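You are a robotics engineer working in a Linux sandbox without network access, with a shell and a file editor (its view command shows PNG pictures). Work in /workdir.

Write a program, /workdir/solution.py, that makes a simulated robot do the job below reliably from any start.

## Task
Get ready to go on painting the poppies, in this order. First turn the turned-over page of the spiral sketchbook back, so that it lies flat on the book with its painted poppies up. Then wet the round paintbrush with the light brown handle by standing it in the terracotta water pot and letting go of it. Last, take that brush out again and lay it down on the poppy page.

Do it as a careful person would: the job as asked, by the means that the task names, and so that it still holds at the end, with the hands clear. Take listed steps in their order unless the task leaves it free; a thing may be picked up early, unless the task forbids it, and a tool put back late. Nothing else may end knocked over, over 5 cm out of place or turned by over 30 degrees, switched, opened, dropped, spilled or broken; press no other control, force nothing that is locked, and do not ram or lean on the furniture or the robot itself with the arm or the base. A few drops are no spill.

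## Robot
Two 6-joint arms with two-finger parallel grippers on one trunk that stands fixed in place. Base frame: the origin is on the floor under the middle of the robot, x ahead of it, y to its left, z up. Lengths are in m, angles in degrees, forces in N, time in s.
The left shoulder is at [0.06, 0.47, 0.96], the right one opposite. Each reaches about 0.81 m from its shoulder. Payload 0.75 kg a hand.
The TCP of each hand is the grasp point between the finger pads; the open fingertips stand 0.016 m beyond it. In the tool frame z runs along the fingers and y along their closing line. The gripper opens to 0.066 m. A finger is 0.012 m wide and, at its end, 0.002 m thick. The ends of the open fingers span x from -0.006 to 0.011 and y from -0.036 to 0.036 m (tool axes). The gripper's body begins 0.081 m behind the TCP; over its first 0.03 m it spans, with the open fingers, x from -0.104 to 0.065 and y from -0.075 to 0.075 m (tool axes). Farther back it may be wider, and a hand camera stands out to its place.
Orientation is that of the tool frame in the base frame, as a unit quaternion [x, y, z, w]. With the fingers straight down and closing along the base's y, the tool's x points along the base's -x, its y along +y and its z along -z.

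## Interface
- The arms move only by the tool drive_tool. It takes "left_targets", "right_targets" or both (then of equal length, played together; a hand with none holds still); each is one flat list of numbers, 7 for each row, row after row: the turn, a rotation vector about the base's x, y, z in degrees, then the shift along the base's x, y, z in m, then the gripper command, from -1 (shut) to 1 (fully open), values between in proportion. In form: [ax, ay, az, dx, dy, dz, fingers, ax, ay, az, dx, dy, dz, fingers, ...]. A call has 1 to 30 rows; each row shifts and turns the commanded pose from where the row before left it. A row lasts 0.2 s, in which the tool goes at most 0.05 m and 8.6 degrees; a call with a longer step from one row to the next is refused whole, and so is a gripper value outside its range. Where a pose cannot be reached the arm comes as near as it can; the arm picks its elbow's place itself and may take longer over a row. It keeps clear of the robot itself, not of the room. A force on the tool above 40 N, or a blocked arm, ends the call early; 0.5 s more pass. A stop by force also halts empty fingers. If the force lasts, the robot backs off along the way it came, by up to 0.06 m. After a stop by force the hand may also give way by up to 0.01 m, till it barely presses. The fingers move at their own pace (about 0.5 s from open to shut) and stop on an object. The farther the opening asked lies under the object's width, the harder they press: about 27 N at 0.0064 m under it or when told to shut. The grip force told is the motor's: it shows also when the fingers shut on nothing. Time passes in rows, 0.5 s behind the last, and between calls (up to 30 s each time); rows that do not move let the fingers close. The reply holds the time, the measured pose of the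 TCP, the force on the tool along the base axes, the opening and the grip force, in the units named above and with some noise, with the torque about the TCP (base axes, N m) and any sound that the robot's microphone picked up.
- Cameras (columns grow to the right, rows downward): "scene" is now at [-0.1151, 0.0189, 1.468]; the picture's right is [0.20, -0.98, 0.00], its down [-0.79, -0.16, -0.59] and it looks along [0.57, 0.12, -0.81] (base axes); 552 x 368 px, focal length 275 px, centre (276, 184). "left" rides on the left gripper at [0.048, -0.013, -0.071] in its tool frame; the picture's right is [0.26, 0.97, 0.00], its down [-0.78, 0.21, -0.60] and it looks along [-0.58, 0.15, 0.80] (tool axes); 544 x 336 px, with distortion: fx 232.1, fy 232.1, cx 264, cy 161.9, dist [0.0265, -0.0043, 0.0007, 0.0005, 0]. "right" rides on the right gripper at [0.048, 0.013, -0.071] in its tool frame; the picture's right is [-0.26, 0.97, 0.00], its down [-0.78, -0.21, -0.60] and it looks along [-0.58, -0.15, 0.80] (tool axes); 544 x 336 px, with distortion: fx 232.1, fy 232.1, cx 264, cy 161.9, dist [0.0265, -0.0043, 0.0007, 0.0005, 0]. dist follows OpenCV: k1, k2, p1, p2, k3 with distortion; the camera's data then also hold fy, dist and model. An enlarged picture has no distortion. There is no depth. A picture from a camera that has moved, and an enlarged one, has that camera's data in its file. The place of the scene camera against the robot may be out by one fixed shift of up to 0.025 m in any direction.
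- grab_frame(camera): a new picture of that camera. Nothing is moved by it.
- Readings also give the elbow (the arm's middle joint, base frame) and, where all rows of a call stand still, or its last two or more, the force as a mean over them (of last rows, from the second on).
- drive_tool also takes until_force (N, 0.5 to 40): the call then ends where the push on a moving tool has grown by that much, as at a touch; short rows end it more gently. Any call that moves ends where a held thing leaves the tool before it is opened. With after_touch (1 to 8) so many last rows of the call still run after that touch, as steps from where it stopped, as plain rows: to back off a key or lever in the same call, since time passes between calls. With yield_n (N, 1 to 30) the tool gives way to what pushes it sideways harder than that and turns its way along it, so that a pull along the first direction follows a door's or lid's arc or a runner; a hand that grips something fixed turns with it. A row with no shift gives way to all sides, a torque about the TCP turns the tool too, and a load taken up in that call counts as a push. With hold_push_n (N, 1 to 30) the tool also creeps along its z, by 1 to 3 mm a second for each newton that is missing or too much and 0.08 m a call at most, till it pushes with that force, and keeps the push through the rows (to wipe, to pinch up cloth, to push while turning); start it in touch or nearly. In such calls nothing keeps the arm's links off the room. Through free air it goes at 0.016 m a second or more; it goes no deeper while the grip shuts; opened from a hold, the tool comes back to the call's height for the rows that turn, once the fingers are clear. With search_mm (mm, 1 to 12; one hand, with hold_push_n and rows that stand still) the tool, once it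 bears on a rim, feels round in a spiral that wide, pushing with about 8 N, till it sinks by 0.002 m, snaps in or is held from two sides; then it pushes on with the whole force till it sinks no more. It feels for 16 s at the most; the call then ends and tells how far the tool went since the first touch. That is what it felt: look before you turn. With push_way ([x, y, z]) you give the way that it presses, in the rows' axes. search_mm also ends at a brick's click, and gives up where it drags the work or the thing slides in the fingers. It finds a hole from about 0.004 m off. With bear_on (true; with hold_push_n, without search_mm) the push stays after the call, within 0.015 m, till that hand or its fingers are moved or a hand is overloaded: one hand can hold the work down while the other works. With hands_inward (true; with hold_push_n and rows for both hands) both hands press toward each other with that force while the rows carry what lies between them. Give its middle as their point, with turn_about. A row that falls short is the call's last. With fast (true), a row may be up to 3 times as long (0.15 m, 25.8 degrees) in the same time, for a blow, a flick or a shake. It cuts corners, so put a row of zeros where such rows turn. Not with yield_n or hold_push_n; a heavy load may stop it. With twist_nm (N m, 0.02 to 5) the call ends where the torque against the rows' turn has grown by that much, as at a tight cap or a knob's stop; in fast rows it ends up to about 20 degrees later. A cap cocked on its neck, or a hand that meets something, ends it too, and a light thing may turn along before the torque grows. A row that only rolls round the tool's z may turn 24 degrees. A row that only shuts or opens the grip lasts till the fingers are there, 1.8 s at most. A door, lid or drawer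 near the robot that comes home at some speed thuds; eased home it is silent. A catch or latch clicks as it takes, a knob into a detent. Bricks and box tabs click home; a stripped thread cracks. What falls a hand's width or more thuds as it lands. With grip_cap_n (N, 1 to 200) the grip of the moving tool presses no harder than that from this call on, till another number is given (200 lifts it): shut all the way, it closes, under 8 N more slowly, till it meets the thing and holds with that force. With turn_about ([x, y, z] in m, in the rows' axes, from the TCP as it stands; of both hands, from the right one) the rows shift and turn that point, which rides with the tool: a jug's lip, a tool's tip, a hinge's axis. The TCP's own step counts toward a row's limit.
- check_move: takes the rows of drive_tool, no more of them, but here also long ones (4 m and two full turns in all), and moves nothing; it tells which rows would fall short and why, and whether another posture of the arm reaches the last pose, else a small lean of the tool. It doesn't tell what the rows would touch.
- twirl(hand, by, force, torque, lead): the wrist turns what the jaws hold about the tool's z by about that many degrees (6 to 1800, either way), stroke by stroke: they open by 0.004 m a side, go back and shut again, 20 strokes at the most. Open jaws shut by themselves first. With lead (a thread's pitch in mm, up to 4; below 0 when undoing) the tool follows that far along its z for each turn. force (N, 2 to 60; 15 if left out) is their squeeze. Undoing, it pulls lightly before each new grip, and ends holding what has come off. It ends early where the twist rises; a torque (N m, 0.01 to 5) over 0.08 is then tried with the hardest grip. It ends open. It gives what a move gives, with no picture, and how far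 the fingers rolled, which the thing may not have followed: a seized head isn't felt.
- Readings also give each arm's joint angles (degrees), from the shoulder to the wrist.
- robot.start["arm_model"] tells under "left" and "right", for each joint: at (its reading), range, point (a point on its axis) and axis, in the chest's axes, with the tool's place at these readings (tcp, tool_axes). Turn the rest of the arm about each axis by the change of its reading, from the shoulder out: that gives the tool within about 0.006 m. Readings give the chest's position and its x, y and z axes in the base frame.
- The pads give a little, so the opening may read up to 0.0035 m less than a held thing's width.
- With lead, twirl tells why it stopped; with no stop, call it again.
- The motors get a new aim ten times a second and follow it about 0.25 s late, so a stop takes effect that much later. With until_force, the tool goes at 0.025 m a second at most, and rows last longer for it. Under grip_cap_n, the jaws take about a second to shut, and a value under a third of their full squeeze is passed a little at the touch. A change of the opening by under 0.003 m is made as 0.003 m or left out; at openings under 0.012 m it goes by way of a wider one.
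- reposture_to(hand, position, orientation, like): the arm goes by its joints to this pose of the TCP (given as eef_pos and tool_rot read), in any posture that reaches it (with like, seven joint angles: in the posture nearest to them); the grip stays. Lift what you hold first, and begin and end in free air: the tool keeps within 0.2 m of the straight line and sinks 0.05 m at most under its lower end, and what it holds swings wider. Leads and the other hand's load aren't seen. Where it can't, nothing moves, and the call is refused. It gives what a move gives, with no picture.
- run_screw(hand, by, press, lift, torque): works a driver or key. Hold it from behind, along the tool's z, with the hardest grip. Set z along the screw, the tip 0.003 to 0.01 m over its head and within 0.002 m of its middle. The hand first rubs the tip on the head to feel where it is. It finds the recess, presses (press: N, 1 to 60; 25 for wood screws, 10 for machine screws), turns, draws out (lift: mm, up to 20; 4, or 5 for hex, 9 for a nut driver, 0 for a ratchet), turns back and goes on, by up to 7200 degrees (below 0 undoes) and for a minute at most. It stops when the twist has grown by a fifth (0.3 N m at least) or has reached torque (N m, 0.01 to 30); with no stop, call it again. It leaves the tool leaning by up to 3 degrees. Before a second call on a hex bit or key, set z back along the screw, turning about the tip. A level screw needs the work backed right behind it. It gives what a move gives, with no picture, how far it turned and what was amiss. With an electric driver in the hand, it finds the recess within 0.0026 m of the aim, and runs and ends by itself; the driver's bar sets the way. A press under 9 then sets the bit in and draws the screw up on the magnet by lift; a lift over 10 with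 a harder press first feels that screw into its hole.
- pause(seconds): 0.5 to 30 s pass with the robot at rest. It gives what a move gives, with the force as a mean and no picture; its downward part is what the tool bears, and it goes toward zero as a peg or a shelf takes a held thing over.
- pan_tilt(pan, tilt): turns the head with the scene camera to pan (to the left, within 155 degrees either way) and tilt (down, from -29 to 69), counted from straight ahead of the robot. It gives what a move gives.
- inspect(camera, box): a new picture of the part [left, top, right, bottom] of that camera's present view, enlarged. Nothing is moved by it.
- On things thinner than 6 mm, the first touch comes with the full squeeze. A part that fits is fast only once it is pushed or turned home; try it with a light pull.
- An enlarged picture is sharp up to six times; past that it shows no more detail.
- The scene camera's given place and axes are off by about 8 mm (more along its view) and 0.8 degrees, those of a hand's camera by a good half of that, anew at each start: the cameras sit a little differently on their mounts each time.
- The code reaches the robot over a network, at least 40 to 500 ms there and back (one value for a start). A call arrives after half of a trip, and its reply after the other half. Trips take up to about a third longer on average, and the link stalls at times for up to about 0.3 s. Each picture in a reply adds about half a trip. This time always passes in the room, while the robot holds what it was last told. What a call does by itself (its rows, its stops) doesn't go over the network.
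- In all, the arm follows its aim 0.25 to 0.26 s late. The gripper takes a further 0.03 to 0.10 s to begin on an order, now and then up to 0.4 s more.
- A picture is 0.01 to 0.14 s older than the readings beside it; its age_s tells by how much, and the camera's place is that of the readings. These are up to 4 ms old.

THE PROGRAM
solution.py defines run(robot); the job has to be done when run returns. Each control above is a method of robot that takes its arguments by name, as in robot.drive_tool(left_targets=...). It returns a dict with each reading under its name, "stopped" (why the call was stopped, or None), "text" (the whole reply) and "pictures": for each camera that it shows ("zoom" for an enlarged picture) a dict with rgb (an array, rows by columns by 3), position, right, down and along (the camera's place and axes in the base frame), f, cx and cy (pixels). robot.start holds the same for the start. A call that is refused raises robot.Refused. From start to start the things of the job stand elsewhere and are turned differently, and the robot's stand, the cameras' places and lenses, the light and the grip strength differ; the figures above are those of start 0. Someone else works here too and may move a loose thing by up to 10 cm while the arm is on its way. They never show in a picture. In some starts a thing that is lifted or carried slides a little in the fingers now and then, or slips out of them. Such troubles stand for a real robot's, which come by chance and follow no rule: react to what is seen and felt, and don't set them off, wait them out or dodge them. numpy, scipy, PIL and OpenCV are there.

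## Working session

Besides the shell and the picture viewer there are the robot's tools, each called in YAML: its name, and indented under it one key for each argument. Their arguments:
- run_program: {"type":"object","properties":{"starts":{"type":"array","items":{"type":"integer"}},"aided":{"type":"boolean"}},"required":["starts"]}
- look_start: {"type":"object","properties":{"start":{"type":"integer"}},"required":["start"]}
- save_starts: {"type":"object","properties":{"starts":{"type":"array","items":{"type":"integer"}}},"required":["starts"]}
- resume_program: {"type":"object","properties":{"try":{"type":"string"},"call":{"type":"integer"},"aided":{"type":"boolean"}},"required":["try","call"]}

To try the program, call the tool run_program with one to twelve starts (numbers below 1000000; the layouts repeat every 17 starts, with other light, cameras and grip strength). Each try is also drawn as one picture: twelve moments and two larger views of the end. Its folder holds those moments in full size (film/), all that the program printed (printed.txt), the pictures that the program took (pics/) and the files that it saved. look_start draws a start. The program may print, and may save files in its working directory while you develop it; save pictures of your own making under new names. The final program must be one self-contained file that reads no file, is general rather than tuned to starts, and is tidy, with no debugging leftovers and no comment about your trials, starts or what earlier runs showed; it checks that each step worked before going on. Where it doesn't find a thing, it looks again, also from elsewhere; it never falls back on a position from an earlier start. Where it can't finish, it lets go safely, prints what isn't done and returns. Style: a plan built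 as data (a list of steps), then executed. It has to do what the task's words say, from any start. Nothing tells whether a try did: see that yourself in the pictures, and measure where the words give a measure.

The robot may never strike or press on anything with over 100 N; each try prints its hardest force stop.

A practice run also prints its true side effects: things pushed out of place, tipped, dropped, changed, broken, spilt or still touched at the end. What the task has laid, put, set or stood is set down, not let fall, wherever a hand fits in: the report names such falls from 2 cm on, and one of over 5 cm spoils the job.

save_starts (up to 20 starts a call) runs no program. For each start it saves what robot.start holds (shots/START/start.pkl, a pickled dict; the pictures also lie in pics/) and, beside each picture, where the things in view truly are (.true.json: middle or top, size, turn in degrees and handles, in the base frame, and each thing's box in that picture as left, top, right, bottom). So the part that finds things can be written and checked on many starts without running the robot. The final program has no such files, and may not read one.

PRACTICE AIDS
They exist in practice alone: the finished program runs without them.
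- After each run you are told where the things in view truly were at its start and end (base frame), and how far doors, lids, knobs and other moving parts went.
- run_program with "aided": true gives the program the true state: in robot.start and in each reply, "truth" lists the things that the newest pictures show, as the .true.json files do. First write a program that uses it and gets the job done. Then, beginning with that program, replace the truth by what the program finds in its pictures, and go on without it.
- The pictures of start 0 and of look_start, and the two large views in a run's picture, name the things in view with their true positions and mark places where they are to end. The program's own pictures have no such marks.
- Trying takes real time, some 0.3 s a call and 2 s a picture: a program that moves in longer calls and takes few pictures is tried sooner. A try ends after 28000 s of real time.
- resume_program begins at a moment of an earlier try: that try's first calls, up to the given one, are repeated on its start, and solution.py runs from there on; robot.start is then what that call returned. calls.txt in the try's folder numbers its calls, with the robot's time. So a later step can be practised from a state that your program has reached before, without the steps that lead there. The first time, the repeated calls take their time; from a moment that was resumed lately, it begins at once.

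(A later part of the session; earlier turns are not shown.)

```bash
cd /workdir; cat src/b_cam.py; cat collect_tail.py
```

```text
# ---------------------------------------------------------------- pictures

class View:
    """A picture without distortion, and the pose of its camera (as given, and as corrected)."""

    def __init__(self, picture):
        self.rgb = np.ascontiguousarray(picture["rgb"])
        self.f = np.array([picture["f"], picture.get("fy", picture["f"])])
        self.centre = np.array([picture["cx"], picture["cy"]]) - 0.5
        if picture.get("dist") is not None:
            lens = np.array([[self.f[0], 0, self.centre[0]], [0, self.f[1], self.centre[1]], [0, 0, 1]])
            self.rgb = cv2.undistort(self.rgb, lens, np.asarray(picture["dist"], float))
        axes = np.column_stack([picture["right"], picture["down"], picture["along"]])
        self.given = np.asarray(picture["position"], float), Rotation.from_matrix(axes).as_matrix()
        self.pos, self.rot = self.given

    def project(self, points):
        local = (np.asarray(points) - self.pos) @ self.rot
        return local[..., :2] / np.maximum(local[..., 2:], 1e-4) * self.f + self.centre

    def on_plane(self, pixels, height):
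        flat = (np.asarray(pixels, float) - self.centre) / self.f
        rays = np.concatenate([flat, np.ones_like(flat[..., :1])], -1) @ self.rot.T
        return self.pos + rays * (height - self.pos[2]) / np.minimum(rays[..., 2:], -1e-6)

    def sample(self, image, points):
        """The values of an image, shaped like this picture, where the points show; 0 outside."""
        return lookup(image, self.project(points))


def lookup(image, pixels):
    flat = np.clip(pixels.reshape(-1, 2), -10, 10000).astype(np.float32)
    padded = np.zeros((-(-len(flat) // 1024), 1024, 2), np.float32)
    padded.reshape(-1, 2)[:len(flat)] = flat
    values = cv2.remap(image, padded, None, cv2.INTER_LINEAR)
    return values.reshape((-1,) + image.shape[2:])[:len(flat)].reshape(pixels.shape[:-1] + image.shape[2:])


class Grid:
    """A level rectangle as seen from above: rows run along -x, columns along -y."""

    def __init__(self, area, height, cell):
        (x0, x1), (y0, y1) = area
        self.corner, self.cell = np.array([x1, y1, height]), cell
        self.shape = int((x1 - x0) / cell), int((y1 - y0) / cell)
        self.points = self.point(np.dstack(np.meshgrid(np.arange(self.shape[1]), np.arange(self.shape[0]))))

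    def point(self, cells):
        cells = np.asarray(cells, float)
        return self.corner - self.cell * np.stack([cells[..., 1], cells[..., 0], 0 * cells[..., 0]], -1)

    def cells(self, points):
        return (self.corner - points)[..., [1, 0]] / self.cell

    def disk(self, radius):
        size = 2 * max(int(round(radius / self.cell)), 1) + 1
        return cv2.getStructuringElement(cv2.MORPH_ELLIPSE, (size, size))

    def draw(self, views):
        """The views blended into one picture from above, and where they show anything."""
        total, weights = np.zeros(self.shape + (3,), np.float32), np.zeros(self.shape, np.float32)
        for view in views:
            inner = np.zeros(view.rgb.shape[:2], np.uint8)
            inner[2:-2, 2:-2] = 1
            pixels = view.project(self.points)
            weight = lookup(np.minimum(cv2.distanceTransform(inner, cv2.DIST_C, 3), 10), pixels)
            total += lookup(view.rgb, pixels) * weight[..., None]
            weights += weight
        return total / np.maximum(weights, 1e-6)[..., None], weights > 0.5


def tones(rgb):
    """Log brightness, red against blue, and green against both."""
    log = np.log(rgb.astype(np.float32) + 8)
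    return np.stack([log.mean(-1), log[..., 0] - log[..., 2], log[..., 1] - (log[..., 0] + log[..., 2]) / 2], -1)


def ramp(values, zero, one):
    return np.clip((values - zero) / (one - zero), 0, 1)


def blur(image, sigma):
    return cv2.GaussianBlur(image, (0, 0), sigma)


def finger_mask(view):
    """The black fingers and the border of a hand camera's picture."""
    light = blur(view.rgb.max(2), 1)
    dark = cv2.morphologyEx((light < 0.42 * np.percentile(light, 85)).astype(np.uint8),
                            cv2.MORPH_OPEN, np.ones((7, 7), np.uint8))
    dark[:2] = dark[-2:] = dark[:, :2] = dark[:, -2:] = 1
    return cv2.dilate(dark, np.ones((9, 9), np.uint8)) > 0


class TableMap:
    """The table from above as the scene camera shows it, with paint marks to go by."""

    PATCH = 12  # cells from a mark to the edge of its patch

    def __init__(self, views, area, height):
        self.grid = grid = Grid(area, height, 0.0015)
        self.image, seen = grid.draw(views)
        self.texture = self._texture(self.image, seen)
        tone = tones(blur(self.image, 1))
        self.tone = np.median(tone[seen & (tone[..., 0] > np.percentile(tone[..., 0][seen], 45))], 0)
        tone -= self.tone
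        odd = ((tone[..., 0] < -0.5) | (tone[..., 1] > 0.35) | (tone[..., 2] < -0.14)).astype(np.uint8)
        odd = cv2.morphologyEx(odd, cv2.MORPH_CLOSE, grid.disk(0.003))
        bulky = cv2.morphologyEx(odd, cv2.MORPH_OPEN, grid.disk(0.011)) > 0
        labels = cv2.connectedComponents(odd)[1]
        self.things = np.isin(labels, np.unique(labels[bulky])) | ~seen
        self.marks = np.zeros((0, 2), int)

    def _texture(self, image, seen):
        weight = seen.astype(np.float32)
        tone = tones(image) * np.float32([0.5, 1, 1.5]) * weight[..., None]
        fine, coarse = (blur(tone, sigma) / np.maximum(blur(weight, sigma), 1e-3)[..., None] for sigma in (1, 5.3))
        return np.clip(fine - coarse, -0.12, 0.12) * weight[..., None]

    def choose_marks(self, raised):
        """Pick well-textured patches of the bare table, away from things and from what is raised."""
        size = 2 * self.PATCH + 3
        taken = cv2.dilate((self.things | raised).astype(np.uint8), np.ones((size, size), np.uint8),
                           borderType=cv2.BORDER_CONSTANT, borderValue=1)
        strength = sum(cv2.cornerMinEigenVal(np.ascontiguousarray(self.texture[..., k]), self.PATCH)
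                       for k in range(3)) * (taken == 0)
        marks = []
        while len(marks) < 700:
            _, best, _, cell = cv2.minMaxLoc(strength)
            if best < 1e-6:
                break
            cv2.circle(strength, cell, self.PATCH, 0, -1)
            marks.append(cell)
        self.marks = np.array(marks).reshape(-1, 2)

    def _match(self, view, radius):
        grid, half, reach = self.grid, self.PATCH, int(radius / self.grid.cell)
        pixels = view.project(grid.points)
        coarseness = ((grid.points - view.pos) ** 2).sum(2) / (view.pos[2] - grid.corner[2]) / view.f[0]
        seen = (lookup((~finger_mask(view)).astype(np.float32), pixels) > 0.98) & (coarseness < 0.007)
        texture = self._texture(lookup(view.rgb, pixels), seen)
        whole = (cv2.blur(seen.astype(np.float32), (2 * half + 1,) * 2, borderType=cv2.BORDER_CONSTANT) > 0.9)
        whole = whole.astype(np.uint8)
        near = cv2.dilate(whole, grid.disk(radius / 2))
        pairs = []
        for x, y in self.marks:
            if not near[y, x]:
                continue
            left, top = max(x - half - reach, 0), max(y - half - reach, 0)
            fit = cv2.matchTemplate(texture[top:y + half + reach + 1, left:x + half + reach + 1],
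                                    self.texture[y - half:y + half + 1, x - half:x + half + 1], cv2.TM_CCOEFF_NORMED)
            rows, columns = fit.shape
            _, best, _, (i, j) = cv2.minMaxLoc(fit, whole[top + half:, left + half:][:rows, :columns].copy())
            if best > 0.55 and 0 < i < columns - 1 and 0 < j < rows - 1 and best >= fit[j - 1:j + 2, i - 1:i + 2].max():
                di, dj = (0.5 * (a - c) / min(a - 2 * b + c, -1e-6) for a, b, c in (fit[j, i - 1:i + 2], fit[j - 1:j + 2, i]))
                pairs.append([left + half + i + di, top + half + j + dj, x, y])
        pairs = np.array(pairs).reshape(-1, 4)
        return view.project(grid.point(pairs[:, :2])), grid.point(pairs[:, 2:])

    def locate(self, view):
        """The pixels at which a hand camera sees marks, and those marks; None if it sees too few."""
        def misses(error):
            view.pos, view.rot = view.given[0] + error[3:] * 0.03, spin(error[:3] * 4.5) @ view.given[1]
            return view.project(marks) - pixels

        error = np.zeros(6)
        misses_allowed = ((0.06, 4.8), (0.015, 1.8), (0.006, 1.2))
        view.pos, view.rot = view.given
        for radius, allowed in misses_allowed:
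            pixels, marks = self._match(view, radius)
            if len(marks) < 12:
                return None
            flat = view.on_plane(pixels, self.grid.corner[2])
            good = cv2.estimateAffine2D(flat[:, :2].astype(np.float32), marks[:, :2].astype(np.float32),
                                        ransacReprojThreshold=allowed / 400)[1].ravel() > 0
            for _ in range(2):
                error = least_squares(lambda e: np.r_[misses(e)[good].ravel() * 2.4 / allowed, e], error, loss="cauchy").x
                good = np.linalg.norm(misses(error), axis=1) < allowed
        return (pixels[good], marks[good]) if good.sum() >= max(12, 0.6 * len(good)) else None


# The corners of the open fingertips in the tool frame, and the way each juts out in the picture.
FINGER_CORNERS = [([0.0092, -0.0333, 0.016], [0.3, -1.0]), ([0.0092, 0.0333, 0.016], [-1.0, -1.0]),
                  ([-0.0007, -0.0333, 0.016], [1.0, -0.1]), ([-0.0007, 0.0333, 0.016], [-1.0, 0.3])]

Sighting = namedtuple("Sighting", "view joints reading pixels marks")


class Eyes:
    """The scene camera and the working hand's camera, brought into line with that arm."""

    # Expected errors: joints, hand camera (turn, shift), scene camera (turn, shift), table height.
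    SPREAD = np.repeat([2.0, 0.5, 0.004, 0.8, 0.016, 0.03], [6, 3, 3, 3, 3, 1])
    PLAY = np.repeat([0.2, 0.001], 3)  # what the hand's pose may be off by besides, at each sighting

    def __init__(self, robot, arm):
        self.robot, self.arm = robot, arm
        self.errors = np.zeros(len(self.SPREAD))
        self.wide = None

    def aim_head(self, pan, tilt):
        self.robot.pan_tilt(pan=pan, tilt=tilt)
        self.wide = View(self.robot.grab_frame(camera="scene")["pictures"]["scene"])

    def place_scene(self, view, errors=None):
        errors = self.errors if errors is None else errors
        view.pos, view.rot = view.given[0] + errors[15:18], spin(errors[12:15]) @ view.given[1]
        return view

    def place_hand(self, view, joints, errors=None):
        errors = self.errors if errors is None else errors
        pos, rot = view.given
        view.pos, view.rot = self.arm.corrected((pos + rot @ errors[9:12], rot @ spin(errors[6:9])), joints, errors[:6])
        return view

    def _zoom(self, camera, wide, pixels, least):
        """An enlarged picture of a camera's view that holds these pixels."""
        size = np.array(wide.rgb.shape[1::-1], float)
        low, high = np.clip(pixels.min(0), 0, size), np.clip(pixels.max(0), 0, size)
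        half = size / 2 * min(max(((high - low) / size).max(), least), 1.0)
        middle = np.clip((low + high) / 2, half, size - half)
        box = [int(round(value)) for value in (*(middle - half), *(middle + half))]
        return View(self.robot.inspect(camera=camera, box=box)["pictures"]["zoom"])

    def scene(self, centre, radius):
        """The scene camera's enlarged picture of a ball of room."""
        wide = self.place_scene(self.wide)
        rim = centre + radius * np.vstack([wide.rot.T[:2], -wide.rot.T[:2]])
        return self.place_scene(self._zoom("scene", wide, wide.project(rim), 1 / 6))

    def scene_tiles(self, area, height):
        """Enlarged pictures of the scene camera that cover a level area."""
        wide = self.place_scene(self.wide)
        size = np.array(wide.rgb.shape[1::-1], float)
        corners = np.clip(wide.project([[x, y, height] for x, y in product(*area)]), 0, size)
        low, high = corners.min(0), corners.max(0)
        counts = np.ceil((high - low) / (size * wide.f[0] / 800)).astype(int)
        span = (high - low) / counts
        return [self.place_scene(self._zoom("scene", wide, low + span * [[i - 0.03, j - 0.03], [i + 1.03, j + 1.03]], 1 / 6))
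                for i, j in product(*map(range, counts))]

    def hand(self):
        view = View(self.robot.grab_frame(camera=self.arm.side)["pictures"][self.arm.side])
        return self.place_hand(view, self.arm.joints)

    @staticmethod
    def _in_tool(sighting, errors):
        """The sighting's view, its camera placed in the tool frame."""
        view, (tcp, axes) = sighting.view, sighting.reading
        pos, rot = view.given
        view.pos, view.rot = axes.T @ (pos + rot @ errors[9:12] - tcp), axes.T @ rot @ spin(errors[6:9])
        return view

    def _finger_pixels(self, sightings):
        """Where the fingertips' corners show, in the outline that is dark in all the pictures."""
        light = [s.view.rgb.max(2) / np.percentile(s.view.rgb.max(2), 85) for s in sightings]
        light = cv2.resize(np.float32(np.percentile(light, 75, axis=0)), None, fx=4, fy=4, interpolation=cv2.INTER_CUBIC)
        dark = (np.argwhere(light < 0.6)[:, ::-1] + 0.5) / 4 - 0.5
        view, found = self._in_tool(sightings[0], 0 * self.errors), []
        for corner, way in FINGER_CORNERS:
            pixel = view.project(corner) if len(found) < 2 else (
                found[-2] + view.project(corner) - view.project(FINGER_CORNERS[len(found) - 2][0]))
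            for radius in ((45, 10) if len(found) < 2 else (10,)):
                near = dark[np.linalg.norm(dark - pixel, axis=1) < radius]
                pixel = near[np.argmax(near @ way)] if len(near) else pixel
            found.append(pixel)
        return np.array(found)

    def calibrate(self, sightings, height):
        """Fit all the errors to the sightings; gives the table's height and the misfit in pixels."""
        fingers, corners = self._finger_pixels(sightings), np.array([c for c, _ in FINGER_CORNERS])
        scene, count = self.wide, len(self.SPREAD)
        scene.pos, scene.rot = scene.given
        in_scene = [scene.project(s.marks) for s in sightings]

        def misses(scaled):
            errors = scaled[:count] * self.SPREAD
            self.place_scene(scene, errors)
            parts = [np.mean([self._in_tool(s, errors).project(corners) for s in sightings], 0) - fingers]
            for sighting, pixels, play in zip(sightings, in_scene, scaled[count:].reshape(-1, 6) * self.PLAY):
                view = self.place_hand(sighting.view, sighting.joints, errors)
                view.pos, view.rot = view.pos + play[3:], spin(play[:3]) @ view.rot
                parts.append(view.project(scene.on_plane(pixels, height + errors[18])) - sighting.pixels)
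            return np.concatenate(parts).ravel()

        fit = least_squares(lambda scaled: np.r_[misses(scaled) / 0.7, scaled], np.zeros(count + 6 * len(sightings)))
        self.errors = fit.x[:count] * self.SPREAD
        self.arm.offsets = self.errors[:6]
        self.debug = fit.x, misses(fit.x)[:8], fingers  # DEV
        return height + self.errors[18], float(np.sqrt(np.mean(misses(fit.x) ** 2)))

import pickle
AREA=((0.25,1.15),(-0.75,0.35))
SURVEY=[([0.42,-0.42,1.0],(0,0,0)),([0.58,-0.36,0.96],(-15,20,0)),([0.47,-0.22,0.94],(0,5,80)),([0.52,-0.26,0.95],(60,40,25)),([0.36,-0.02,0.98],(25,35,-30)),([0.55,-0.33,0.95],(0,15,-60))]
def run(robot):
    L=Arm(robot,'left'); R=Arm(robot,'right'); E=Eyes(robot,R)
    L.travel((np.array([0.28,0.48,1.12]),tool()),1.05); R.travel((np.array([0.24,-0.50,1.12]),tool()),1.05)
    E.aim_head(-8,45); tiles=E.scene_tiles(AREA,0.75); hands=[]
    for p,a in SURVEY:
        R.travel((np.array(p),tool(*a)),0.93); R.wait(0.5); hands.append((E.hand(),R.joints,R.reading))
    f=lambda v:dict(v.__dict__)
    pickle.dump(dict(start={k:v for k,v in robot.start.items() if k!='pictures'},wide=f(E.wide),tiles=[f(t) for t in tiles],hands=[(f(v),j,r) for v,j,r in hands]),open('log.pkl','wb'))
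```

run_program:
  starts: [0,1,3,4,5,6,7,9,10,12,13,16]
  aided: true

```text
start 0: the program ran to its end; ended at 37 s after 26 calls; force stops 0; side effects: none; picture: runs/006_start0/film.png
truly, at the start (base frame, m): poppy page middle [0.387, 0.155, 0.811], turned to 152.0 degrees (shut 0.0, open 160.0); round paintbrush middle [0.552, -0.24, 0.753], turned -90.0 degrees; terracotta water pot middle [0.398, -0.291, 0.795], turned -100.0 degrees; sketchbook middle [0.484, -0.022, 0.761], turned -61.0 degrees; palette lid middle [0.416, 0.262, 0.754], turned -84.0 degrees; paint palette middle [0.417, 0.267, 0.765], turned -84.0 degrees
truly, at the end (base frame, m): poppy page middle [0.387, 0.155, 0.811], turned to 152.0 degrees (shut 0.0, open 160.0); round paintbrush middle [0.552, -0.24, 0.753], turned -90.0 degrees; terracotta water pot middle [0.398, -0.291, 0.795], turned -100.0 degrees; sketchbook middle [0.484, -0.022, 0.761], turned -61.0 degrees; poppy study card middle [0.65, -0.33, 0.75], turned -86.0 degrees; dryer switch middle [0.486, -0.498, 0.795], slid to -0.0 (shut 0.0, open 0.012); cordless hair dryer middle [0.486, -0.539, 0.779], turned -90.0 degrees; blank watercolour card middle [0.78, -0.34, 0.75], turned -93.0 degrees; sponge middle [0.685, -0.56, 0.766]; bamboo slats middle [0.821, -0.2, 0.757], turned to 115.5 degrees (shut 115.0, open 0.0); bamboo slats middle [0.821, -0.189, 0.763], turned to 62.3 degrees (shut 62.0, open 0.0); measuring jug middle [0.85, -0.5, 0.822], turned -70.0 degrees; bamboo slats middle [0.821, -0.17, 0.764], turned to 2.3 degrees (shut 30.0, open 0.0); bamboo slats middle [0.821, -0.174, 0.751], turned to 0.0 degrees (shut 30.0, open 0.0); bamboo slats middle [0.821, -0.153, 0.759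], turned to 33.7 degrees (shut 34.0, open 0.0); bamboo slats middle [0.821, -0.14, 0.751], turned to -0.0 degrees (shut 30.0, open 0.0)
truly, parts that move: poppy page turns from 0 (shut) to 160 (open) degrees: 152 at the start, 152 to 152 on the way, 152 at the end; dryer switch slides from 0 (shut) to 12 (open) mm: -0 at the start, -0 to -0 on the way, -0 at the end; bamboo slats turns from 115 (shut) to 0 (open) degrees: 115.5 at the start, 115.5 to 115.5 on the way, 115.5 at the end; bamboo slats turns from 62 (shut) to 0 (open) degrees: 62.3 at the start, 62.3 to 62.3 on the way, 62.3 at the end; bamboo slats turns from 30 (shut) to 0 (open) degrees: 2.3 at the start, 2.3 to 2.3 on the way, 2.3 at the end; bamboo slats turns from 30 (shut) to 0 (open) degrees: 0 at the start, 0 to 0 on the way, 0 at the end; bamboo slats turns from 34 (shut) to 0 (open) degrees: 33.7 at the start, 33.7 to 33.7 on the way, 33.7 at the end; bamboo slats turns from 30 (shut) to 0 (open) degrees: -0 at the start, -0 to -0 on the way, -0 at the end

start 1: the program ran to its end; ended at 35 s after 26 calls; force stops 0; side effects: none; picture: runs/006_start1/film.png
truly, at the start (base frame, m): poppy page middle [0.437, 0.155, 0.811], turned to 152.0 degrees (shut 0.0, open 160.0); round paintbrush middle [0.602, -0.24, 0.753], turned -90.0 degrees; terracotta water pot middle [0.463, -0.344, 0.795], turned 72.0 degrees; sketchbook middle [0.534, -0.022, 0.761], turned -61.0 degrees; palette lid middle [0.466, 0.262, 0.754], turned -84.0 degrees; paint palette middle [0.467, 0.267, 0.765], turned -84.0 degrees
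truly, at the end (base frame, m): poppy page middle [0.437, 0.155, 0.811], turned to 152.0 degrees (shut 0.0, open 160.0); round paintbrush middle [0.602, -0.24, 0.753], turned -90.0 degrees; terracotta water pot middle [0.463, -0.344, 0.795], turned 72.0 degrees; sketchbook middle [0.534, -0.022, 0.761], turned -61.0 degrees; poppy study card middle [0.7, -0.33, 0.75], turned -86.0 degrees; cordless hair dryer middle [0.536, -0.539, 0.779], turned -90.0 degrees; blank watercolour card middle [0.83, -0.34, 0.75], turned -93.0 degrees; sponge middle [0.735, -0.56, 0.766]; bamboo slats middle [0.871, -0.2, 0.757], turned to 115.5 degrees (shut 115.0, open 0.0); bamboo slats middle [0.871, -0.189, 0.763], turned to 62.3 degrees (shut 62.0, open 0.0); measuring jug middle [0.9, -0.5, 0.822], turned -70.0 degrees; bamboo slats middle [0.871, -0.17, 0.764], turned to 2.3 degrees (shut 30.0, open 0.0); bamboo slats middle [0.871, -0.174, 0.751], turned to 0.0 degrees (shut 30.0, open 0.0); bamboo slats middle [0.871, -0.153, 0.759], turned to 33.7 degrees (shut 34.0, open 0.0); deep yellow paint tube middle [0.757, -0.023, 0.755], turned -75.0 degrees; bamboo slats middle [0.871, -0.14, 0.751], turned to -0.0 degrees (shut 30.0, open 0.0)
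truly, parts that move: poppy page turns from 0 (shut) to 160 (open) degrees: 152 at the start, 152 to 152 on the way, 152 at the end; dryer switch slides from 0 (shut) to 12 (open) mm: -0 at the start, -0 to -0 on the way, -0 at the end; bamboo slats turns from 115 (shut) to 0 (open) degrees: 115.5 at the start, 115.5 to 115.5 on the way, 115.5 at the end; bamboo slats turns from 62 (shut) to 0 (open) degrees: 62.3 at the start, 62.3 to 62.3 on the way, 62.3 at the end; bamboo slats turns from 30 (shut) to 0 (open) degrees: 2.3 at the start, 2.3 to 2.3 on the way, 2.3 at the end; bamboo slats turns from 34 (shut) to 0 (open) degrees: 33.7 at the start, 33.7 to 33.7 on the way, 33.7 at the end; bamboo slats turns from 30 (shut) to 0 (open) degrees: -0 at the start, -0 to -0 on the way, -0 at the end; bamboo slats turns from 30 (shut) to 0 (open) degrees: -0 at the start, -0 to -0 on the way, -0 at the end

start 3: the program ran to its end; ended at 41 s after 26 calls; force stops 0; side effects: none; picture: runs/006_start3/film.png
truly, at the start (base frame, m): poppy page middle [0.487, 0.155, 0.811], turned to 152.0 degrees (shut 0.0, open 160.0); round paintbrush middle [0.652, -0.24, 0.753], turned -90.0 degrees; terracotta water pot middle [0.513, -0.347, 0.795], turned 43.0 degrees; sketchbook middle [0.584, -0.022, 0.761], turned -61.0 degrees
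truly, at the end (base frame, m): poppy page middle [0.487, 0.155, 0.811], turned to 152.0 degrees (shut 0.0, open 160.0); round paintbrush middle [0.652, -0.24, 0.753], turned -90.0 degrees; terracotta water pot middle [0.513, -0.347, 0.795], turned 43.0 degrees; sketchbook middle [0.584, -0.022, 0.761], turned -61.0 degrees; cordless hair dryer middle [0.586, -0.539, 0.779], turned -90.0 degrees; poppy study card middle [0.75, -0.33, 0.75], turned -86.0 degrees; sponge middle [0.785, -0.56, 0.766]; blank watercolour card middle [0.88, -0.34, 0.75], turned -93.0 degrees; bamboo slats middle [0.921, -0.2, 0.757], turned to 115.5 degrees (shut 115.0, open 0.0); bamboo slats middle [0.921, -0.189, 0.763], turned to 62.3 degrees (shut 62.0, open 0.0); bamboo slats middle [0.921, -0.17, 0.764], turned to 2.3 degrees (shut 30.0, open 0.0); deep yellow paint tube middle [0.807, -0.023, 0.755], turned -75.0 degrees
truly, parts that move: poppy page turns from 0 (shut) to 160 (open) degrees: 152 at the start, 152 to 152 on the way, 152 at the end; dryer switch slides from 0 (shut) to 12 (open) mm: -0 at the start, -0 to -0 on the way, -0 at the end; bamboo slats turns from 115 (shut) to 0 (open) degrees: 115.5 at the start, 115.5 to 115.5 on the way, 115.5 at the end; bamboo slats turns from 62 (shut) to 0 (open) degrees: 62.3 at the start, 62.3 to 62.3 on the way, 62.3 at the end; bamboo slats turns from 30 (shut) to 0 (open) degrees: 2.3 at the start, 2.3 to 2.3 on the way, 2.3 at the end; bamboo slats turns from 34 (shut) to 0 (open) degrees: 33.7 at the start, 33.7 to 33.7 on the way, 33.7 at the end; bamboo slats turns from 30 (shut) to 0 (open) degrees: -0 at the start, -0 to -0 on the way, -0 at the end; bamboo slats turns from 30 (shut) to 0 (open) degrees: 0 at the start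, 0 to 0 on the way, 0 at the end

start 4: the program ran to its end; ended at 34 s after 26 calls; force stops 0; side effects: none; picture: runs/006_start4/film.png
truly, at the start (base frame, m): poppy page middle [0.437, 0.155, 0.811], turned to 152.0 degrees (shut 0.0, open 160.0); round paintbrush middle [0.602, -0.24, 0.753], turned -90.0 degrees; terracotta water pot middle [0.546, -0.36, 0.795], turned -84.0 degrees; sketchbook middle [0.534, -0.022, 0.761], turned -61.0 degrees; palette lid middle [0.466, 0.262, 0.754], turned -84.0 degrees; paint palette middle [0.467, 0.267, 0.765], turned -84.0 degrees
truly, at the end (base frame, m): poppy page middle [0.437, 0.155, 0.811], turned to 152.0 degrees (shut 0.0, open 160.0); round paintbrush middle [0.602, -0.24, 0.753], turned -90.0 degrees; terracotta water pot middle [0.546, -0.36, 0.795], turned -84.0 degrees; sketchbook middle [0.534, -0.022, 0.761], turned -61.0 degrees; dryer switch middle [0.536, -0.498, 0.795], slid to -0.0 (shut 0.0, open 0.012); poppy study card middle [0.7, -0.33, 0.75], turned -86.0 degrees; cordless hair dryer middle [0.536, -0.539, 0.779], turned -90.0 degrees; blank watercolour card middle [0.83, -0.34, 0.75], turned -93.0 degrees; sponge middle [0.735, -0.56, 0.766]; bamboo slats middle [0.871, -0.2, 0.757], turned to 115.5 degrees (shut 115.0, open 0.0); bamboo slats middle [0.871, -0.189, 0.763], turned to 62.3 degrees (shut 62.0, open 0.0); bamboo slats middle [0.871, -0.17, 0.764], turned to 2.3 degrees (shut 30.0, open 0.0); bamboo slats middle [0.871, -0.174, 0.751], turned to 0.0 degrees (shut 30.0, open 0.0); measuring jug middle [0.9, -0.5, 0.822], turned -70.0 degrees; bamboo slats middle [0.871, -0.153, 0.759], turned to 33.7 degrees (shut 34.0, open 0.0);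 deep yellow paint tube middle [0.757, -0.023, 0.755], turned -75.0 degrees
truly, parts that move: poppy page turns from 0 (shut) to 160 (open) degrees: 152 at the start, 152 to 152 on the way, 152 at the end; dryer switch slides from 0 (shut) to 12 (open) mm: -0 at the start, -0 to -0 on the way, -0 at the end; bamboo slats turns from 62 (shut) to 0 (open) degrees: 62.3 at the start, 62.3 to 62.3 on the way, 62.3 at the end; bamboo slats turns from 30 (shut) to 0 (open) degrees: 2.3 at the start, 2.3 to 2.3 on the way, 2.3 at the end; bamboo slats turns from 34 (shut) to 0 (open) degrees: 33.7 at the start, 33.7 to 33.7 on the way, 33.7 at the end; bamboo slats turns from 30 (shut) to 0 (open) degrees: -0 at the start, -0 to -0 on the way, -0 at the end; bamboo slats turns from -34 (shut) to 0 (open) degrees: -33.7 at the start, -33.7 to -33.7 on the way, -33.7 at the end; bamboo slats turns from 115 (shut) to 0 (open) degrees: 115.5 at the start, 115.5 to 115.5 on the way, 115.5 at the end

start 5: the program ran to its end; ended at 34 s after 26 calls; force stops 0; side effects: none; picture: runs/006_start5/film.png
truly, at the start (base frame, m): poppy page middle [0.437, 0.105, 0.811], turned to 152.0 degrees (shut 0.0, open 160.0); round paintbrush middle [0.602, -0.29, 0.753], turned -90.0 degrees; terracotta water pot middle [0.467, -0.399, 0.795], turned 170.0 degrees; sketchbook middle [0.534, -0.072, 0.761], turned -61.0 degrees; palette lid middle [0.466, 0.212, 0.754], turned -84.0 degrees; paint palette middle [0.467, 0.217, 0.765], turned -84.0 degrees
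truly, at the end (base frame, m): poppy page middle [0.437, 0.105, 0.811], turned to 152.0 degrees (shut 0.0, open 160.0); round paintbrush middle [0.602, -0.29, 0.753], turned -90.0 degrees; terracotta water pot middle [0.467, -0.399, 0.795], turned 170.0 degrees; sketchbook middle [0.534, -0.072, 0.761], turned -61.0 degrees; poppy study card middle [0.7, -0.38, 0.75], turned -86.0 degrees; cordless hair dryer middle [0.536, -0.589, 0.779], turned -90.0 degrees; blank watercolour card middle [0.83, -0.39, 0.75], turned -93.0 degrees; bamboo slats middle [0.871, -0.239, 0.763], turned to 62.3 degrees (shut 62.0, open 0.0); deep yellow paint tube middle [0.757, -0.073, 0.755], turned -75.0 degrees; bamboo slats middle [0.871, -0.25, 0.757], turned to 115.5 degrees (shut 115.0, open 0.0); sponge middle [0.735, -0.61, 0.766]; bamboo slats middle [0.871, -0.22, 0.764], turned to 2.3 degrees (shut 30.0, open 0.0); lemon yellow paint tube middle [0.752, -0.056, 0.757], turned -80.0 degrees; bamboo slats middle [0.871, -0.224, 0.751], turned to 0.0 degrees (shut 30.0, open 0.0); orange paint tube middle [0.737, -0.045, 0.754], turned -82.0 degrees; bamboo slats middle [0.871, -0.203, 0.759], turned to 33.7 degrees (shut 34.0, open 0.0)
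truly, parts that move: poppy page turns from 0 (shut) to 160 (open) degrees: 152 at the start, 152 to 152 on the way, 152 at the end; dryer switch slides from 0 (shut) to 12 (open) mm: -0 at the start, -0 to -0 on the way, -0 at the end; bamboo slats turns from 115 (shut) to 0 (open) degrees: 115.5 at the start, 115.5 to 115.5 on the way, 115.5 at the end; bamboo slats turns from 62 (shut) to 0 (open) degrees: 62.3 at the start, 62.3 to 62.3 on the way, 62.3 at the end; bamboo slats turns from 30 (shut) to 0 (open) degrees: 2.3 at the start, 2.3 to 2.3 on the way, 2.3 at the end; bamboo slats turns from 34 (shut) to 0 (open) degrees: 33.7 at the start, 33.7 to 33.7 on the way, 33.7 at the end; bamboo slats turns from 30 (shut) to 0 (open) degrees: -0 at the start, -0 to -0 on the way, -0 at the end; bamboo slats turns from 30 (shut) to 0 (open) degrees: -0 at the start, -0 to -0 on the way, -0 at the end

start 6: the program ran to its end; ended at 38 s after 26 calls; force stops 0; side effects: none; picture: runs/006_start6/film.png
truly, at the start (base frame, m): poppy page middle [0.487, 0.105, 0.811], turned to 152.0 degrees (shut 0.0, open 160.0); round paintbrush middle [0.652, -0.29, 0.753], turned -90.0 degrees; terracotta water pot middle [0.577, -0.43, 0.795], turned -95.0 degrees; sketchbook middle [0.584, -0.072, 0.761], turned -61.0 degrees; paint palette middle [0.517, 0.217, 0.765], turned -84.0 degrees; palette lid middle [0.516, 0.212, 0.754], turned -84.0 degrees
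truly, at the end (base frame, m): poppy page middle [0.487, 0.105, 0.811], turned to 152.0 degrees (shut 0.0, open 160.0); round paintbrush middle [0.652, -0.29, 0.753], turned -90.0 degrees; terracotta water pot middle [0.577, -0.43, 0.795], turned -95.0 degrees; sketchbook middle [0.584, -0.072, 0.761], turned -61.0 degrees; poppy study card middle [0.75, -0.38, 0.75], turned -86.0 degrees; cordless hair dryer middle [0.586, -0.589, 0.779], turned -90.0 degrees; blank watercolour card middle [0.88, -0.39, 0.75], turned -93.0 degrees; sponge middle [0.785, -0.61, 0.766]; deep yellow paint tube middle [0.807, -0.073, 0.755], turned -75.0 degrees; orange paint tube middle [0.787, -0.045, 0.754], turned -82.0 degrees; lemon yellow paint tube middle [0.802, -0.056, 0.757], turned -80.0 degrees; bamboo slats middle [0.921, -0.239, 0.763], turned to 62.3 degrees (shut 62.0, open 0.0); bamboo slats middle [0.921, -0.25, 0.757], turned to 115.5 degrees (shut 115.0, open 0.0); bamboo slats middle [0.921, -0.22, 0.764], turned to 2.3 degrees (shut 30.0, open 0.0); bamboo slats middle [0.921, -0.224, 0.751], turned to 0.0 degrees (shut 30.0, open 0.0); bamboo slats middle [0.921, -0.203, 0.759], turned to 33.7 degrees (shut 34.0, open 0.0)
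truly, parts that move: poppy page turns from 0 (shut) to 160 (open) degrees: 152 at the start, 152 to 152 on the way, 152 at the end; dryer switch slides from 0 (shut) to 12 (open) mm: -0 at the start, -0 to -0 on the way, -0 at the end; bamboo slats turns from 115 (shut) to 0 (open) degrees: 115.5 at the start, 115.5 to 115.5 on the way, 115.5 at the end; bamboo slats turns from 62 (shut) to 0 (open) degrees: 62.3 at the start, 62.3 to 62.3 on the way, 62.3 at the end; bamboo slats turns from 30 (shut) to 0 (open) degrees: 2.3 at the start, 2.3 to 2.3 on the way, 2.3 at the end; bamboo slats turns from 30 (shut) to 0 (open) degrees: 0 at the start, 0 to 0 on the way, 0 at the end; bamboo slats turns from 34 (shut) to 0 (open) degrees: 33.7 at the start, 33.7 to 33.7 on the way, 33.7 at the end; bamboo slats turns from 30 (shut) to 0 (open) degrees: -0 at the start, -0 to -0 on the way, -0 at the end

start 7: the program ran to its end; ended at 35 s after 26 calls; force stops 0; side effects: none; picture: runs/006_start7/film.png
truly, at the start (base frame, m): poppy page middle [0.387, 0.105, 0.811], turned to 152.0 degrees (shut 0.0, open 160.0); round paintbrush middle [0.552, -0.29, 0.753], turned -90.0 degrees; terracotta water pot middle [0.494, -0.381, 0.795], turned 162.0 degrees; sketchbook middle [0.484, -0.072, 0.761], turned -61.0 degrees; palette lid middle [0.416, 0.212, 0.754], turned -84.0 degrees; paint palette middle [0.417, 0.217, 0.765], turned -84.0 degrees; cordless hair dryer middle [0.486, -0.589, 0.779], turned -90.0 degrees
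truly, at the end (base frame, m): poppy page middle [0.387, 0.105, 0.811], turned to 152.0 degrees (shut 0.0, open 160.0); round paintbrush middle [0.552, -0.29, 0.753], turned -90.0 degrees; terracotta water pot middle [0.494, -0.381, 0.795], turned 162.0 degrees; sketchbook middle [0.484, -0.072, 0.761], turned -61.0 degrees; poppy study card middle [0.65, -0.38, 0.75], turned -86.0 degrees; dryer switch middle [0.486, -0.548, 0.795], slid to -0.0 (shut 0.0, open 0.012); cordless hair dryer middle [0.486, -0.589, 0.779], turned -90.0 degrees; blank watercolour card middle [0.78, -0.39, 0.75], turned -93.0 degrees; bamboo slats middle [0.821, -0.239, 0.763], turned to 62.3 degrees (shut 62.0, open 0.0); bamboo slats middle [0.821, -0.25, 0.757], turned to 115.5 degrees (shut 115.0, open 0.0); bamboo slats middle [0.821, -0.22, 0.764], turned to 2.3 degrees (shut 30.0, open 0.0); bamboo slats middle [0.821, -0.224, 0.751], turned to 0.0 degrees (shut 30.0, open 0.0); bamboo slats middle [0.821, -0.203, 0.759], turned to 33.7 degrees (shut 34.0, open 0.0); sponge middle [0.685, -0.61, 0.766]; deep yellow paint tube middle [0.707, -0.073, 0.755], turned -75.0 degrees; bamboo slats middle [0.821, -0.19, 0.751], turned to -0.0 degrees (shut 30.0, open 0.0)
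truly, parts that move: poppy page turns from 0 (shut) to 160 (open) degrees: 152 at the start, 152 to 152 on the way, 152 at the end; dryer switch slides from 0 (shut) to 12 (open) mm: -0 at the start, -0 to -0 on the way, -0 at the end; bamboo slats turns from 115 (shut) to 0 (open) degrees: 115.5 at the start, 115.5 to 115.5 on the way, 115.5 at the end; bamboo slats turns from 62 (shut) to 0 (open) degrees: 62.3 at the start, 62.3 to 62.3 on the way, 62.3 at the end; bamboo slats turns from 30 (shut) to 0 (open) degrees: 2.3 at the start, 2.3 to 2.3 on the way, 2.3 at the end; bamboo slats turns from 30 (shut) to 0 (open) degrees: 0 at the start, 0 to 0 on the way, 0 at the end; bamboo slats turns from 34 (shut) to 0 (open) degrees: 33.7 at the start, 33.7 to 33.7 on the way, 33.7 at the end; bamboo slats turns from 30 (shut) to 0 (open) degrees: -0 at the start, -0 to -0 on the way, -0 at the end

start 9: the program ran to its end; ended at 34 s after 26 calls; force stops 0; side effects: none; picture: runs/006_start9/film.png
truly, at the start (base frame, m): poppy page middle [0.437, 0.155, 0.811], turned to 152.0 degrees (shut 0.0, open 160.0); round paintbrush middle [0.602, -0.24, 0.753], turned -90.0 degrees; terracotta water pot middle [0.564, -0.359, 0.795], turned 59.0 degrees; sketchbook middle [0.534, -0.022, 0.761], turned -61.0 degrees; palette lid middle [0.466, 0.262, 0.754], turned -84.0 degrees; paint palette middle [0.467, 0.267, 0.765], turned -84.0 degrees
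truly, at the end (base frame, m): poppy page middle [0.437, 0.155, 0.811], turned to 152.0 degrees (shut 0.0, open 160.0); round paintbrush middle [0.602, -0.24, 0.753], turned -90.0 degrees; terracotta water pot middle [0.564, -0.359, 0.795], turned 59.0 degrees; sketchbook middle [0.534, -0.022, 0.761], turned -61.0 degrees; poppy study card middle [0.7, -0.33, 0.75], turned -86.0 degrees; cordless hair dryer middle [0.536, -0.539, 0.779], turned -90.0 degrees; blank watercolour card middle [0.83, -0.34, 0.75], turned -93.0 degrees; sponge middle [0.735, -0.56, 0.766]; bamboo slats middle [0.871, -0.2, 0.757], turned to 115.5 degrees (shut 115.0, open 0.0); bamboo slats middle [0.871, -0.189, 0.763], turned to 62.3 degrees (shut 62.0, open 0.0); bamboo slats middle [0.871, -0.17, 0.764], turned to 2.3 degrees (shut 30.0, open 0.0); measuring jug middle [0.9, -0.5, 0.822], turned -70.0 degrees; bamboo slats middle [0.871, -0.174, 0.751], turned to 0.0 degrees (shut 30.0, open 0.0); bamboo slats middle [0.871, -0.153, 0.759], turned to 33.7 degrees (shut 34.0, open 0.0); deep yellow paint tube middle [0.757, -0.023, 0.755], turned -75.0 degrees; bamboo slats middle [0.871, -0.14, 0.751], turned to -0.0 degrees (shut 30.0, open 0.0)
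truly, parts that move: poppy page turns from 0 (shut) to 160 (open) degrees: 152 at the start, 152 to 152 on the way, 152 at the end; dryer switch slides from 0 (shut) to 12 (open) mm: -0 at the start, -0 to -0 on the way, -0 at the end; bamboo slats turns from 115 (shut) to 0 (open) degrees: 115.5 at the start, 115.5 to 115.5 on the way, 115.5 at the end; bamboo slats turns from 62 (shut) to 0 (open) degrees: 62.3 at the start, 62.3 to 62.3 on the way, 62.3 at the end; bamboo slats turns from 30 (shut) to 0 (open) degrees: 2.3 at the start, 2.3 to 2.3 on the way, 2.3 at the end; bamboo slats turns from 30 (shut) to 0 (open) degrees: 0 at the start, 0 to 0 on the way, 0 at the end; bamboo slats turns from 34 (shut) to 0 (open) degrees: 33.7 at the start, 33.7 to 33.7 on the way, 33.7 at the end; bamboo slats turns from 30 (shut) to 0 (open) degrees: -0 at the start, -0 to -0 on the way, -0 at the end

start 10: the program ran to its end; ended at 47 s after 26 calls; force stops 0; side effects: none; picture: runs/006_start10/film.png
truly, at the start (base frame, m): poppy page middle [0.487, 0.155, 0.811], turned to 152.0 degrees (shut 0.0, open 160.0); round paintbrush middle [0.652, -0.24, 0.753], turned -90.0 degrees; terracotta water pot middle [0.614, -0.347, 0.795], turned -18.0 degrees; sketchbook middle [0.584, -0.022, 0.761], turned -61.0 degrees
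truly, at the end (base frame, m): poppy page middle [0.487, 0.155, 0.811], turned to 152.0 degrees (shut 0.0, open 160.0); round paintbrush middle [0.652, -0.24, 0.753], turned -90.0 degrees; terracotta water pot middle [0.614, -0.347, 0.795], turned -18.0 degrees; sketchbook middle [0.584, -0.022, 0.761], turned -61.0 degrees; cordless hair dryer middle [0.586, -0.539, 0.779], turned -90.0 degrees; poppy study card middle [0.75, -0.33, 0.75], turned -86.0 degrees; sponge middle [0.785, -0.56, 0.766]; blank watercolour card middle [0.88, -0.34, 0.75], turned -93.0 degrees; bamboo slats middle [0.921, -0.2, 0.757], turned to 115.5 degrees (shut 115.0, open 0.0); bamboo slats middle [0.921, -0.189, 0.763], turned to 62.3 degrees (shut 62.0, open 0.0); bamboo slats middle [0.921, -0.17, 0.764], turned to 2.3 degrees (shut 30.0, open 0.0); deep yellow paint tube middle [0.807, -0.023, 0.755], turned -75.0 degrees
truly, parts that move: poppy page turns from 0 (shut) to 160 (open) degrees: 152 at the start, 152 to 152 on the way, 152 at the end; dryer switch slides from 0 (shut) to 12 (open) mm: -0 at the start, -0 to -0 on the way, -0 at the end; bamboo slats turns from 115 (shut) to 0 (open) degrees: 115.5 at the start, 115.5 to 115.5 on the way, 115.5 at the end; bamboo slats turns from 62 (shut) to 0 (open) degrees: 62.3 at the start, 62.3 to 62.3 on the way, 62.3 at the end; bamboo slats turns from 30 (shut) to 0 (open) degrees: 2.3 at the start, 2.3 to 2.3 on the way, 2.3 at the end; bamboo slats turns from 30 (shut) to 0 (open) degrees: 0 at the start, 0 to 0 on the way, 0 at the end; bamboo slats turns from 30 (shut) to 0 (open) degrees: -0 at the start, -0 to -0 on the way, -0 at the end

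start 12: the program ran to its end; ended at 43 s after 26 calls; force stops 0; side effects: none; picture: runs/006_start12/film.png
truly, at the start (base frame, m): poppy page middle [0.437, 0.105, 0.811], turned to 152.0 degrees (shut 0.0, open 160.0); round paintbrush middle [0.602, -0.29, 0.753], turned -90.0 degrees; terracotta water pot middle [0.553, -0.42, 0.795], turned -137.0 degrees; sketchbook middle [0.534, -0.072, 0.761], turned -61.0 degrees; palette lid middle [0.466, 0.212, 0.754], turned -84.0 degrees; paint palette middle [0.467, 0.217, 0.765], turned -84.0 degrees
truly, at the end (base frame, m): poppy page middle [0.437, 0.105, 0.811], turned to 152.0 degrees (shut 0.0, open 160.0); round paintbrush middle [0.602, -0.29, 0.753], turned -90.0 degrees; terracotta water pot middle [0.553, -0.42, 0.795], turned -137.0 degrees; sketchbook middle [0.534, -0.072, 0.761], turned -61.0 degrees; poppy study card middle [0.7, -0.38, 0.75], turned -86.0 degrees; cordless hair dryer middle [0.536, -0.589, 0.779], turned -90.0 degrees; blank watercolour card middle [0.83, -0.39, 0.75], turned -93.0 degrees; sponge middle [0.735, -0.61, 0.766]; bamboo slats middle [0.871, -0.239, 0.763], turned to 62.3 degrees (shut 62.0, open 0.0); bamboo slats middle [0.871, -0.25, 0.757], turned to 115.5 degrees (shut 115.0, open 0.0); deep yellow paint tube middle [0.757, -0.073, 0.755], turned -75.0 degrees; bamboo slats middle [0.871, -0.22, 0.764], turned to 2.3 degrees (shut 30.0, open 0.0); bamboo slats middle [0.871, -0.224, 0.751], turned to 0.0 degrees (shut 30.0, open 0.0); lemon yellow paint tube middle [0.752, -0.056, 0.757], turned -80.0 degrees; orange paint tube middle [0.737, -0.045, 0.754], turned -82.0 degrees; bamboo slats middle [0.871, -0.203, 0.759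], turned to 33.7 degrees (shut 34.0, open 0.0)
truly, parts that move: poppy page turns from 0 (shut) to 160 (open) degrees: 152 at the start, 152 to 152 on the way, 152 at the end; dryer switch slides from 0 (shut) to 12 (open) mm: -0 at the start, -0 to -0 on the way, -0 at the end; bamboo slats turns from 115 (shut) to 0 (open) degrees: 115.5 at the start, 115.5 to 115.5 on the way, 115.5 at the end; bamboo slats turns from 62 (shut) to 0 (open) degrees: 62.3 at the start, 62.3 to 62.3 on the way, 62.3 at the end; bamboo slats turns from 30 (shut) to 0 (open) degrees: 2.3 at the start, 2.3 to 2.3 on the way, 2.3 at the end; bamboo slats turns from 30 (shut) to 0 (open) degrees: 0 at the start, 0 to 0 on the way, 0 at the end; bamboo slats turns from 34 (shut) to 0 (open) degrees: 33.7 at the start, 33.7 to 33.7 on the way, 33.7 at the end; bamboo slats turns from 30 (shut) to 0 (open) degrees: -0 at the start, -0 to -0 on the way, -0 at the end

start 13: the program ran to its end; ended at 41 s after 26 calls; force stops 0; side effects: none; picture: runs/006_start13/film.png
truly, at the start (base frame, m): poppy page middle [0.437, 0.155, 0.811], turned to 152.0 degrees (shut 0.0, open 160.0); round paintbrush middle [0.602, -0.24, 0.753], turned -90.0 degrees; terracotta water pot middle [0.547, -0.335, 0.795], turned -146.0 degrees; sketchbook middle [0.534, -0.022, 0.761], turned -61.0 degrees; palette lid middle [0.466, 0.262, 0.754], turned -84.0 degrees; paint palette middle [0.467, 0.267, 0.765], turned -84.0 degrees; cordless hair dryer middle [0.536, -0.539, 0.779], turned -90.0 degrees
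truly, at the end (base frame, m): poppy page middle [0.437, 0.155, 0.811], turned to 152.0 degrees (shut 0.0, open 160.0); round paintbrush middle [0.602, -0.24, 0.753], turned -90.0 degrees; terracotta water pot middle [0.547, -0.335, 0.795], turned -146.0 degrees; sketchbook middle [0.534, -0.022, 0.761], turned -61.0 degrees; dryer switch middle [0.536, -0.498, 0.795], slid to -0.0 (shut 0.0, open 0.012); poppy study card middle [0.7, -0.33, 0.75], turned -86.0 degrees; cordless hair dryer middle [0.536, -0.539, 0.779], turned -90.0 degrees; blank watercolour card middle [0.83, -0.34, 0.75], turned -93.0 degrees; sponge middle [0.735, -0.56, 0.766]; bamboo slats middle [0.871, -0.2, 0.757], turned to 115.5 degrees (shut 115.0, open 0.0); bamboo slats middle [0.871, -0.189, 0.763], turned to 62.3 degrees (shut 62.0, open 0.0); bamboo slats middle [0.871, -0.17, 0.764], turned to 2.3 degrees (shut 30.0, open 0.0); measuring jug middle [0.9, -0.5, 0.822], turned -70.0 degrees; bamboo slats middle [0.871, -0.174, 0.751], turned to 0.0 degrees (shut 30.0, open 0.0); bamboo slats middle [0.871, -0.153, 0.759], turned to 33.7 degrees (shut 34.0, open 0.0); deep yellow paint tube middle [0.757, -0.023, 0.755], turned -75.0 degrees
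truly, parts that move: poppy page turns from 0 (shut) to 160 (open) degrees: 152 at the start, 152 to 152 on the way, 152 at the end; dryer switch slides from 0 (shut) to 12 (open) mm: -0 at the start, -0 to -0 on the way, -0 at the end; bamboo slats turns from 115 (shut) to 0 (open) degrees: 115.5 at the start, 115.5 to 115.5 on the way, 115.5 at the end; bamboo slats turns from 62 (shut) to 0 (open) degrees: 62.3 at the start, 62.3 to 62.3 on the way, 62.3 at the end; bamboo slats turns from 30 (shut) to 0 (open) degrees: 2.3 at the start, 2.3 to 2.3 on the way, 2.3 at the end; bamboo slats turns from 30 (shut) to 0 (open) degrees: 0 at the start, 0 to 0 on the way, 0 at the end; bamboo slats turns from 34 (shut) to 0 (open) degrees: 33.7 at the start, 33.7 to 33.7 on the way, 33.7 at the end; bamboo slats turns from 30 (shut) to 0 (open) degrees: -0 at the start, -0 to -0 on the way, -0 at the end

start 16: the program ran to its end; ended at 34 s after 26 calls; force stops 0; side effects: none; picture: runs/006_start16/film.png
truly, at the start (base frame, m): poppy page middle [0.437, 0.105, 0.811], turned to 152.0 degrees (shut 0.0, open 160.0); round paintbrush middle [0.602, -0.29, 0.753], turned -90.0 degrees; terracotta water pot middle [0.549, -0.385, 0.795], turned -175.0 degrees; sketchbook middle [0.534, -0.072, 0.761], turned -61.0 degrees; palette lid middle [0.466, 0.212, 0.754], turned -84.0 degrees; paint palette middle [0.467, 0.217, 0.765], turned -84.0 degrees
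truly, at the end (base frame, m): poppy page middle [0.437, 0.105, 0.811], turned to 152.0 degrees (shut 0.0, open 160.0); round paintbrush middle [0.602, -0.29, 0.753], turned -90.0 degrees; terracotta water pot middle [0.549, -0.385, 0.795], turned -175.0 degrees; sketchbook middle [0.534, -0.072, 0.761], turned -61.0 degrees; poppy study card middle [0.7, -0.38, 0.75], turned -86.0 degrees; dryer switch middle [0.536, -0.548, 0.795], slid to -0.0 (shut 0.0, open 0.012); cordless hair dryer middle [0.536, -0.589, 0.779], turned -90.0 degrees; blank watercolour card middle [0.83, -0.39, 0.75], turned -93.0 degrees; sponge middle [0.735, -0.61, 0.766]; bamboo slats middle [0.871, -0.239, 0.763], turned to 62.3 degrees (shut 62.0, open 0.0); bamboo slats middle [0.871, -0.25, 0.757], turned to 115.5 degrees (shut 115.0, open 0.0); deep yellow paint tube middle [0.757, -0.073, 0.755], turned -75.0 degrees; bamboo slats middle [0.871, -0.22, 0.764], turned to 2.3 degrees (shut 30.0, open 0.0); lemon yellow paint tube middle [0.752, -0.056, 0.757], turned -80.0 degrees; bamboo slats middle [0.871, -0.224, 0.751], turned to 0.0 degrees (shut 30.0, open 0.0); orange paint tube middle [0.737, -0.045, 0.754], turned -82.0 degrees
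truly, parts that move: poppy page turns from 0 (shut) to 160 (open) degrees: 152 at the start, 152 to 152 on the way, 152 at the end; dryer switch slides from 0 (shut) to 12 (open) mm: -0 at the start, -0 to -0 on the way, -0 at the end; bamboo slats turns from 115 (shut) to 0 (open) degrees: 115.5 at the start, 115.5 to 115.5 on the way, 115.5 at the end; bamboo slats turns from 62 (shut) to 0 (open) degrees: 62.3 at the start, 62.3 to 62.3 on the way, 62.3 at the end; bamboo slats turns from 30 (shut) to 0 (open) degrees: 2.3 at the start, 2.3 to 2.3 on the way, 2.3 at the end; bamboo slats turns from 30 (shut) to 0 (open) degrees: 0 at the start, 0 to 0 on the way, 0 at the end; bamboo slats turns from 34 (shut) to 0 (open) degrees: 33.7 at the start, 33.7 to 33.7 on the way, 33.7 at the end; bamboo slats turns from 30 (shut) to 0 (open) degrees: -0 at the start, -0 to -0 on the way, -0 at the end
```

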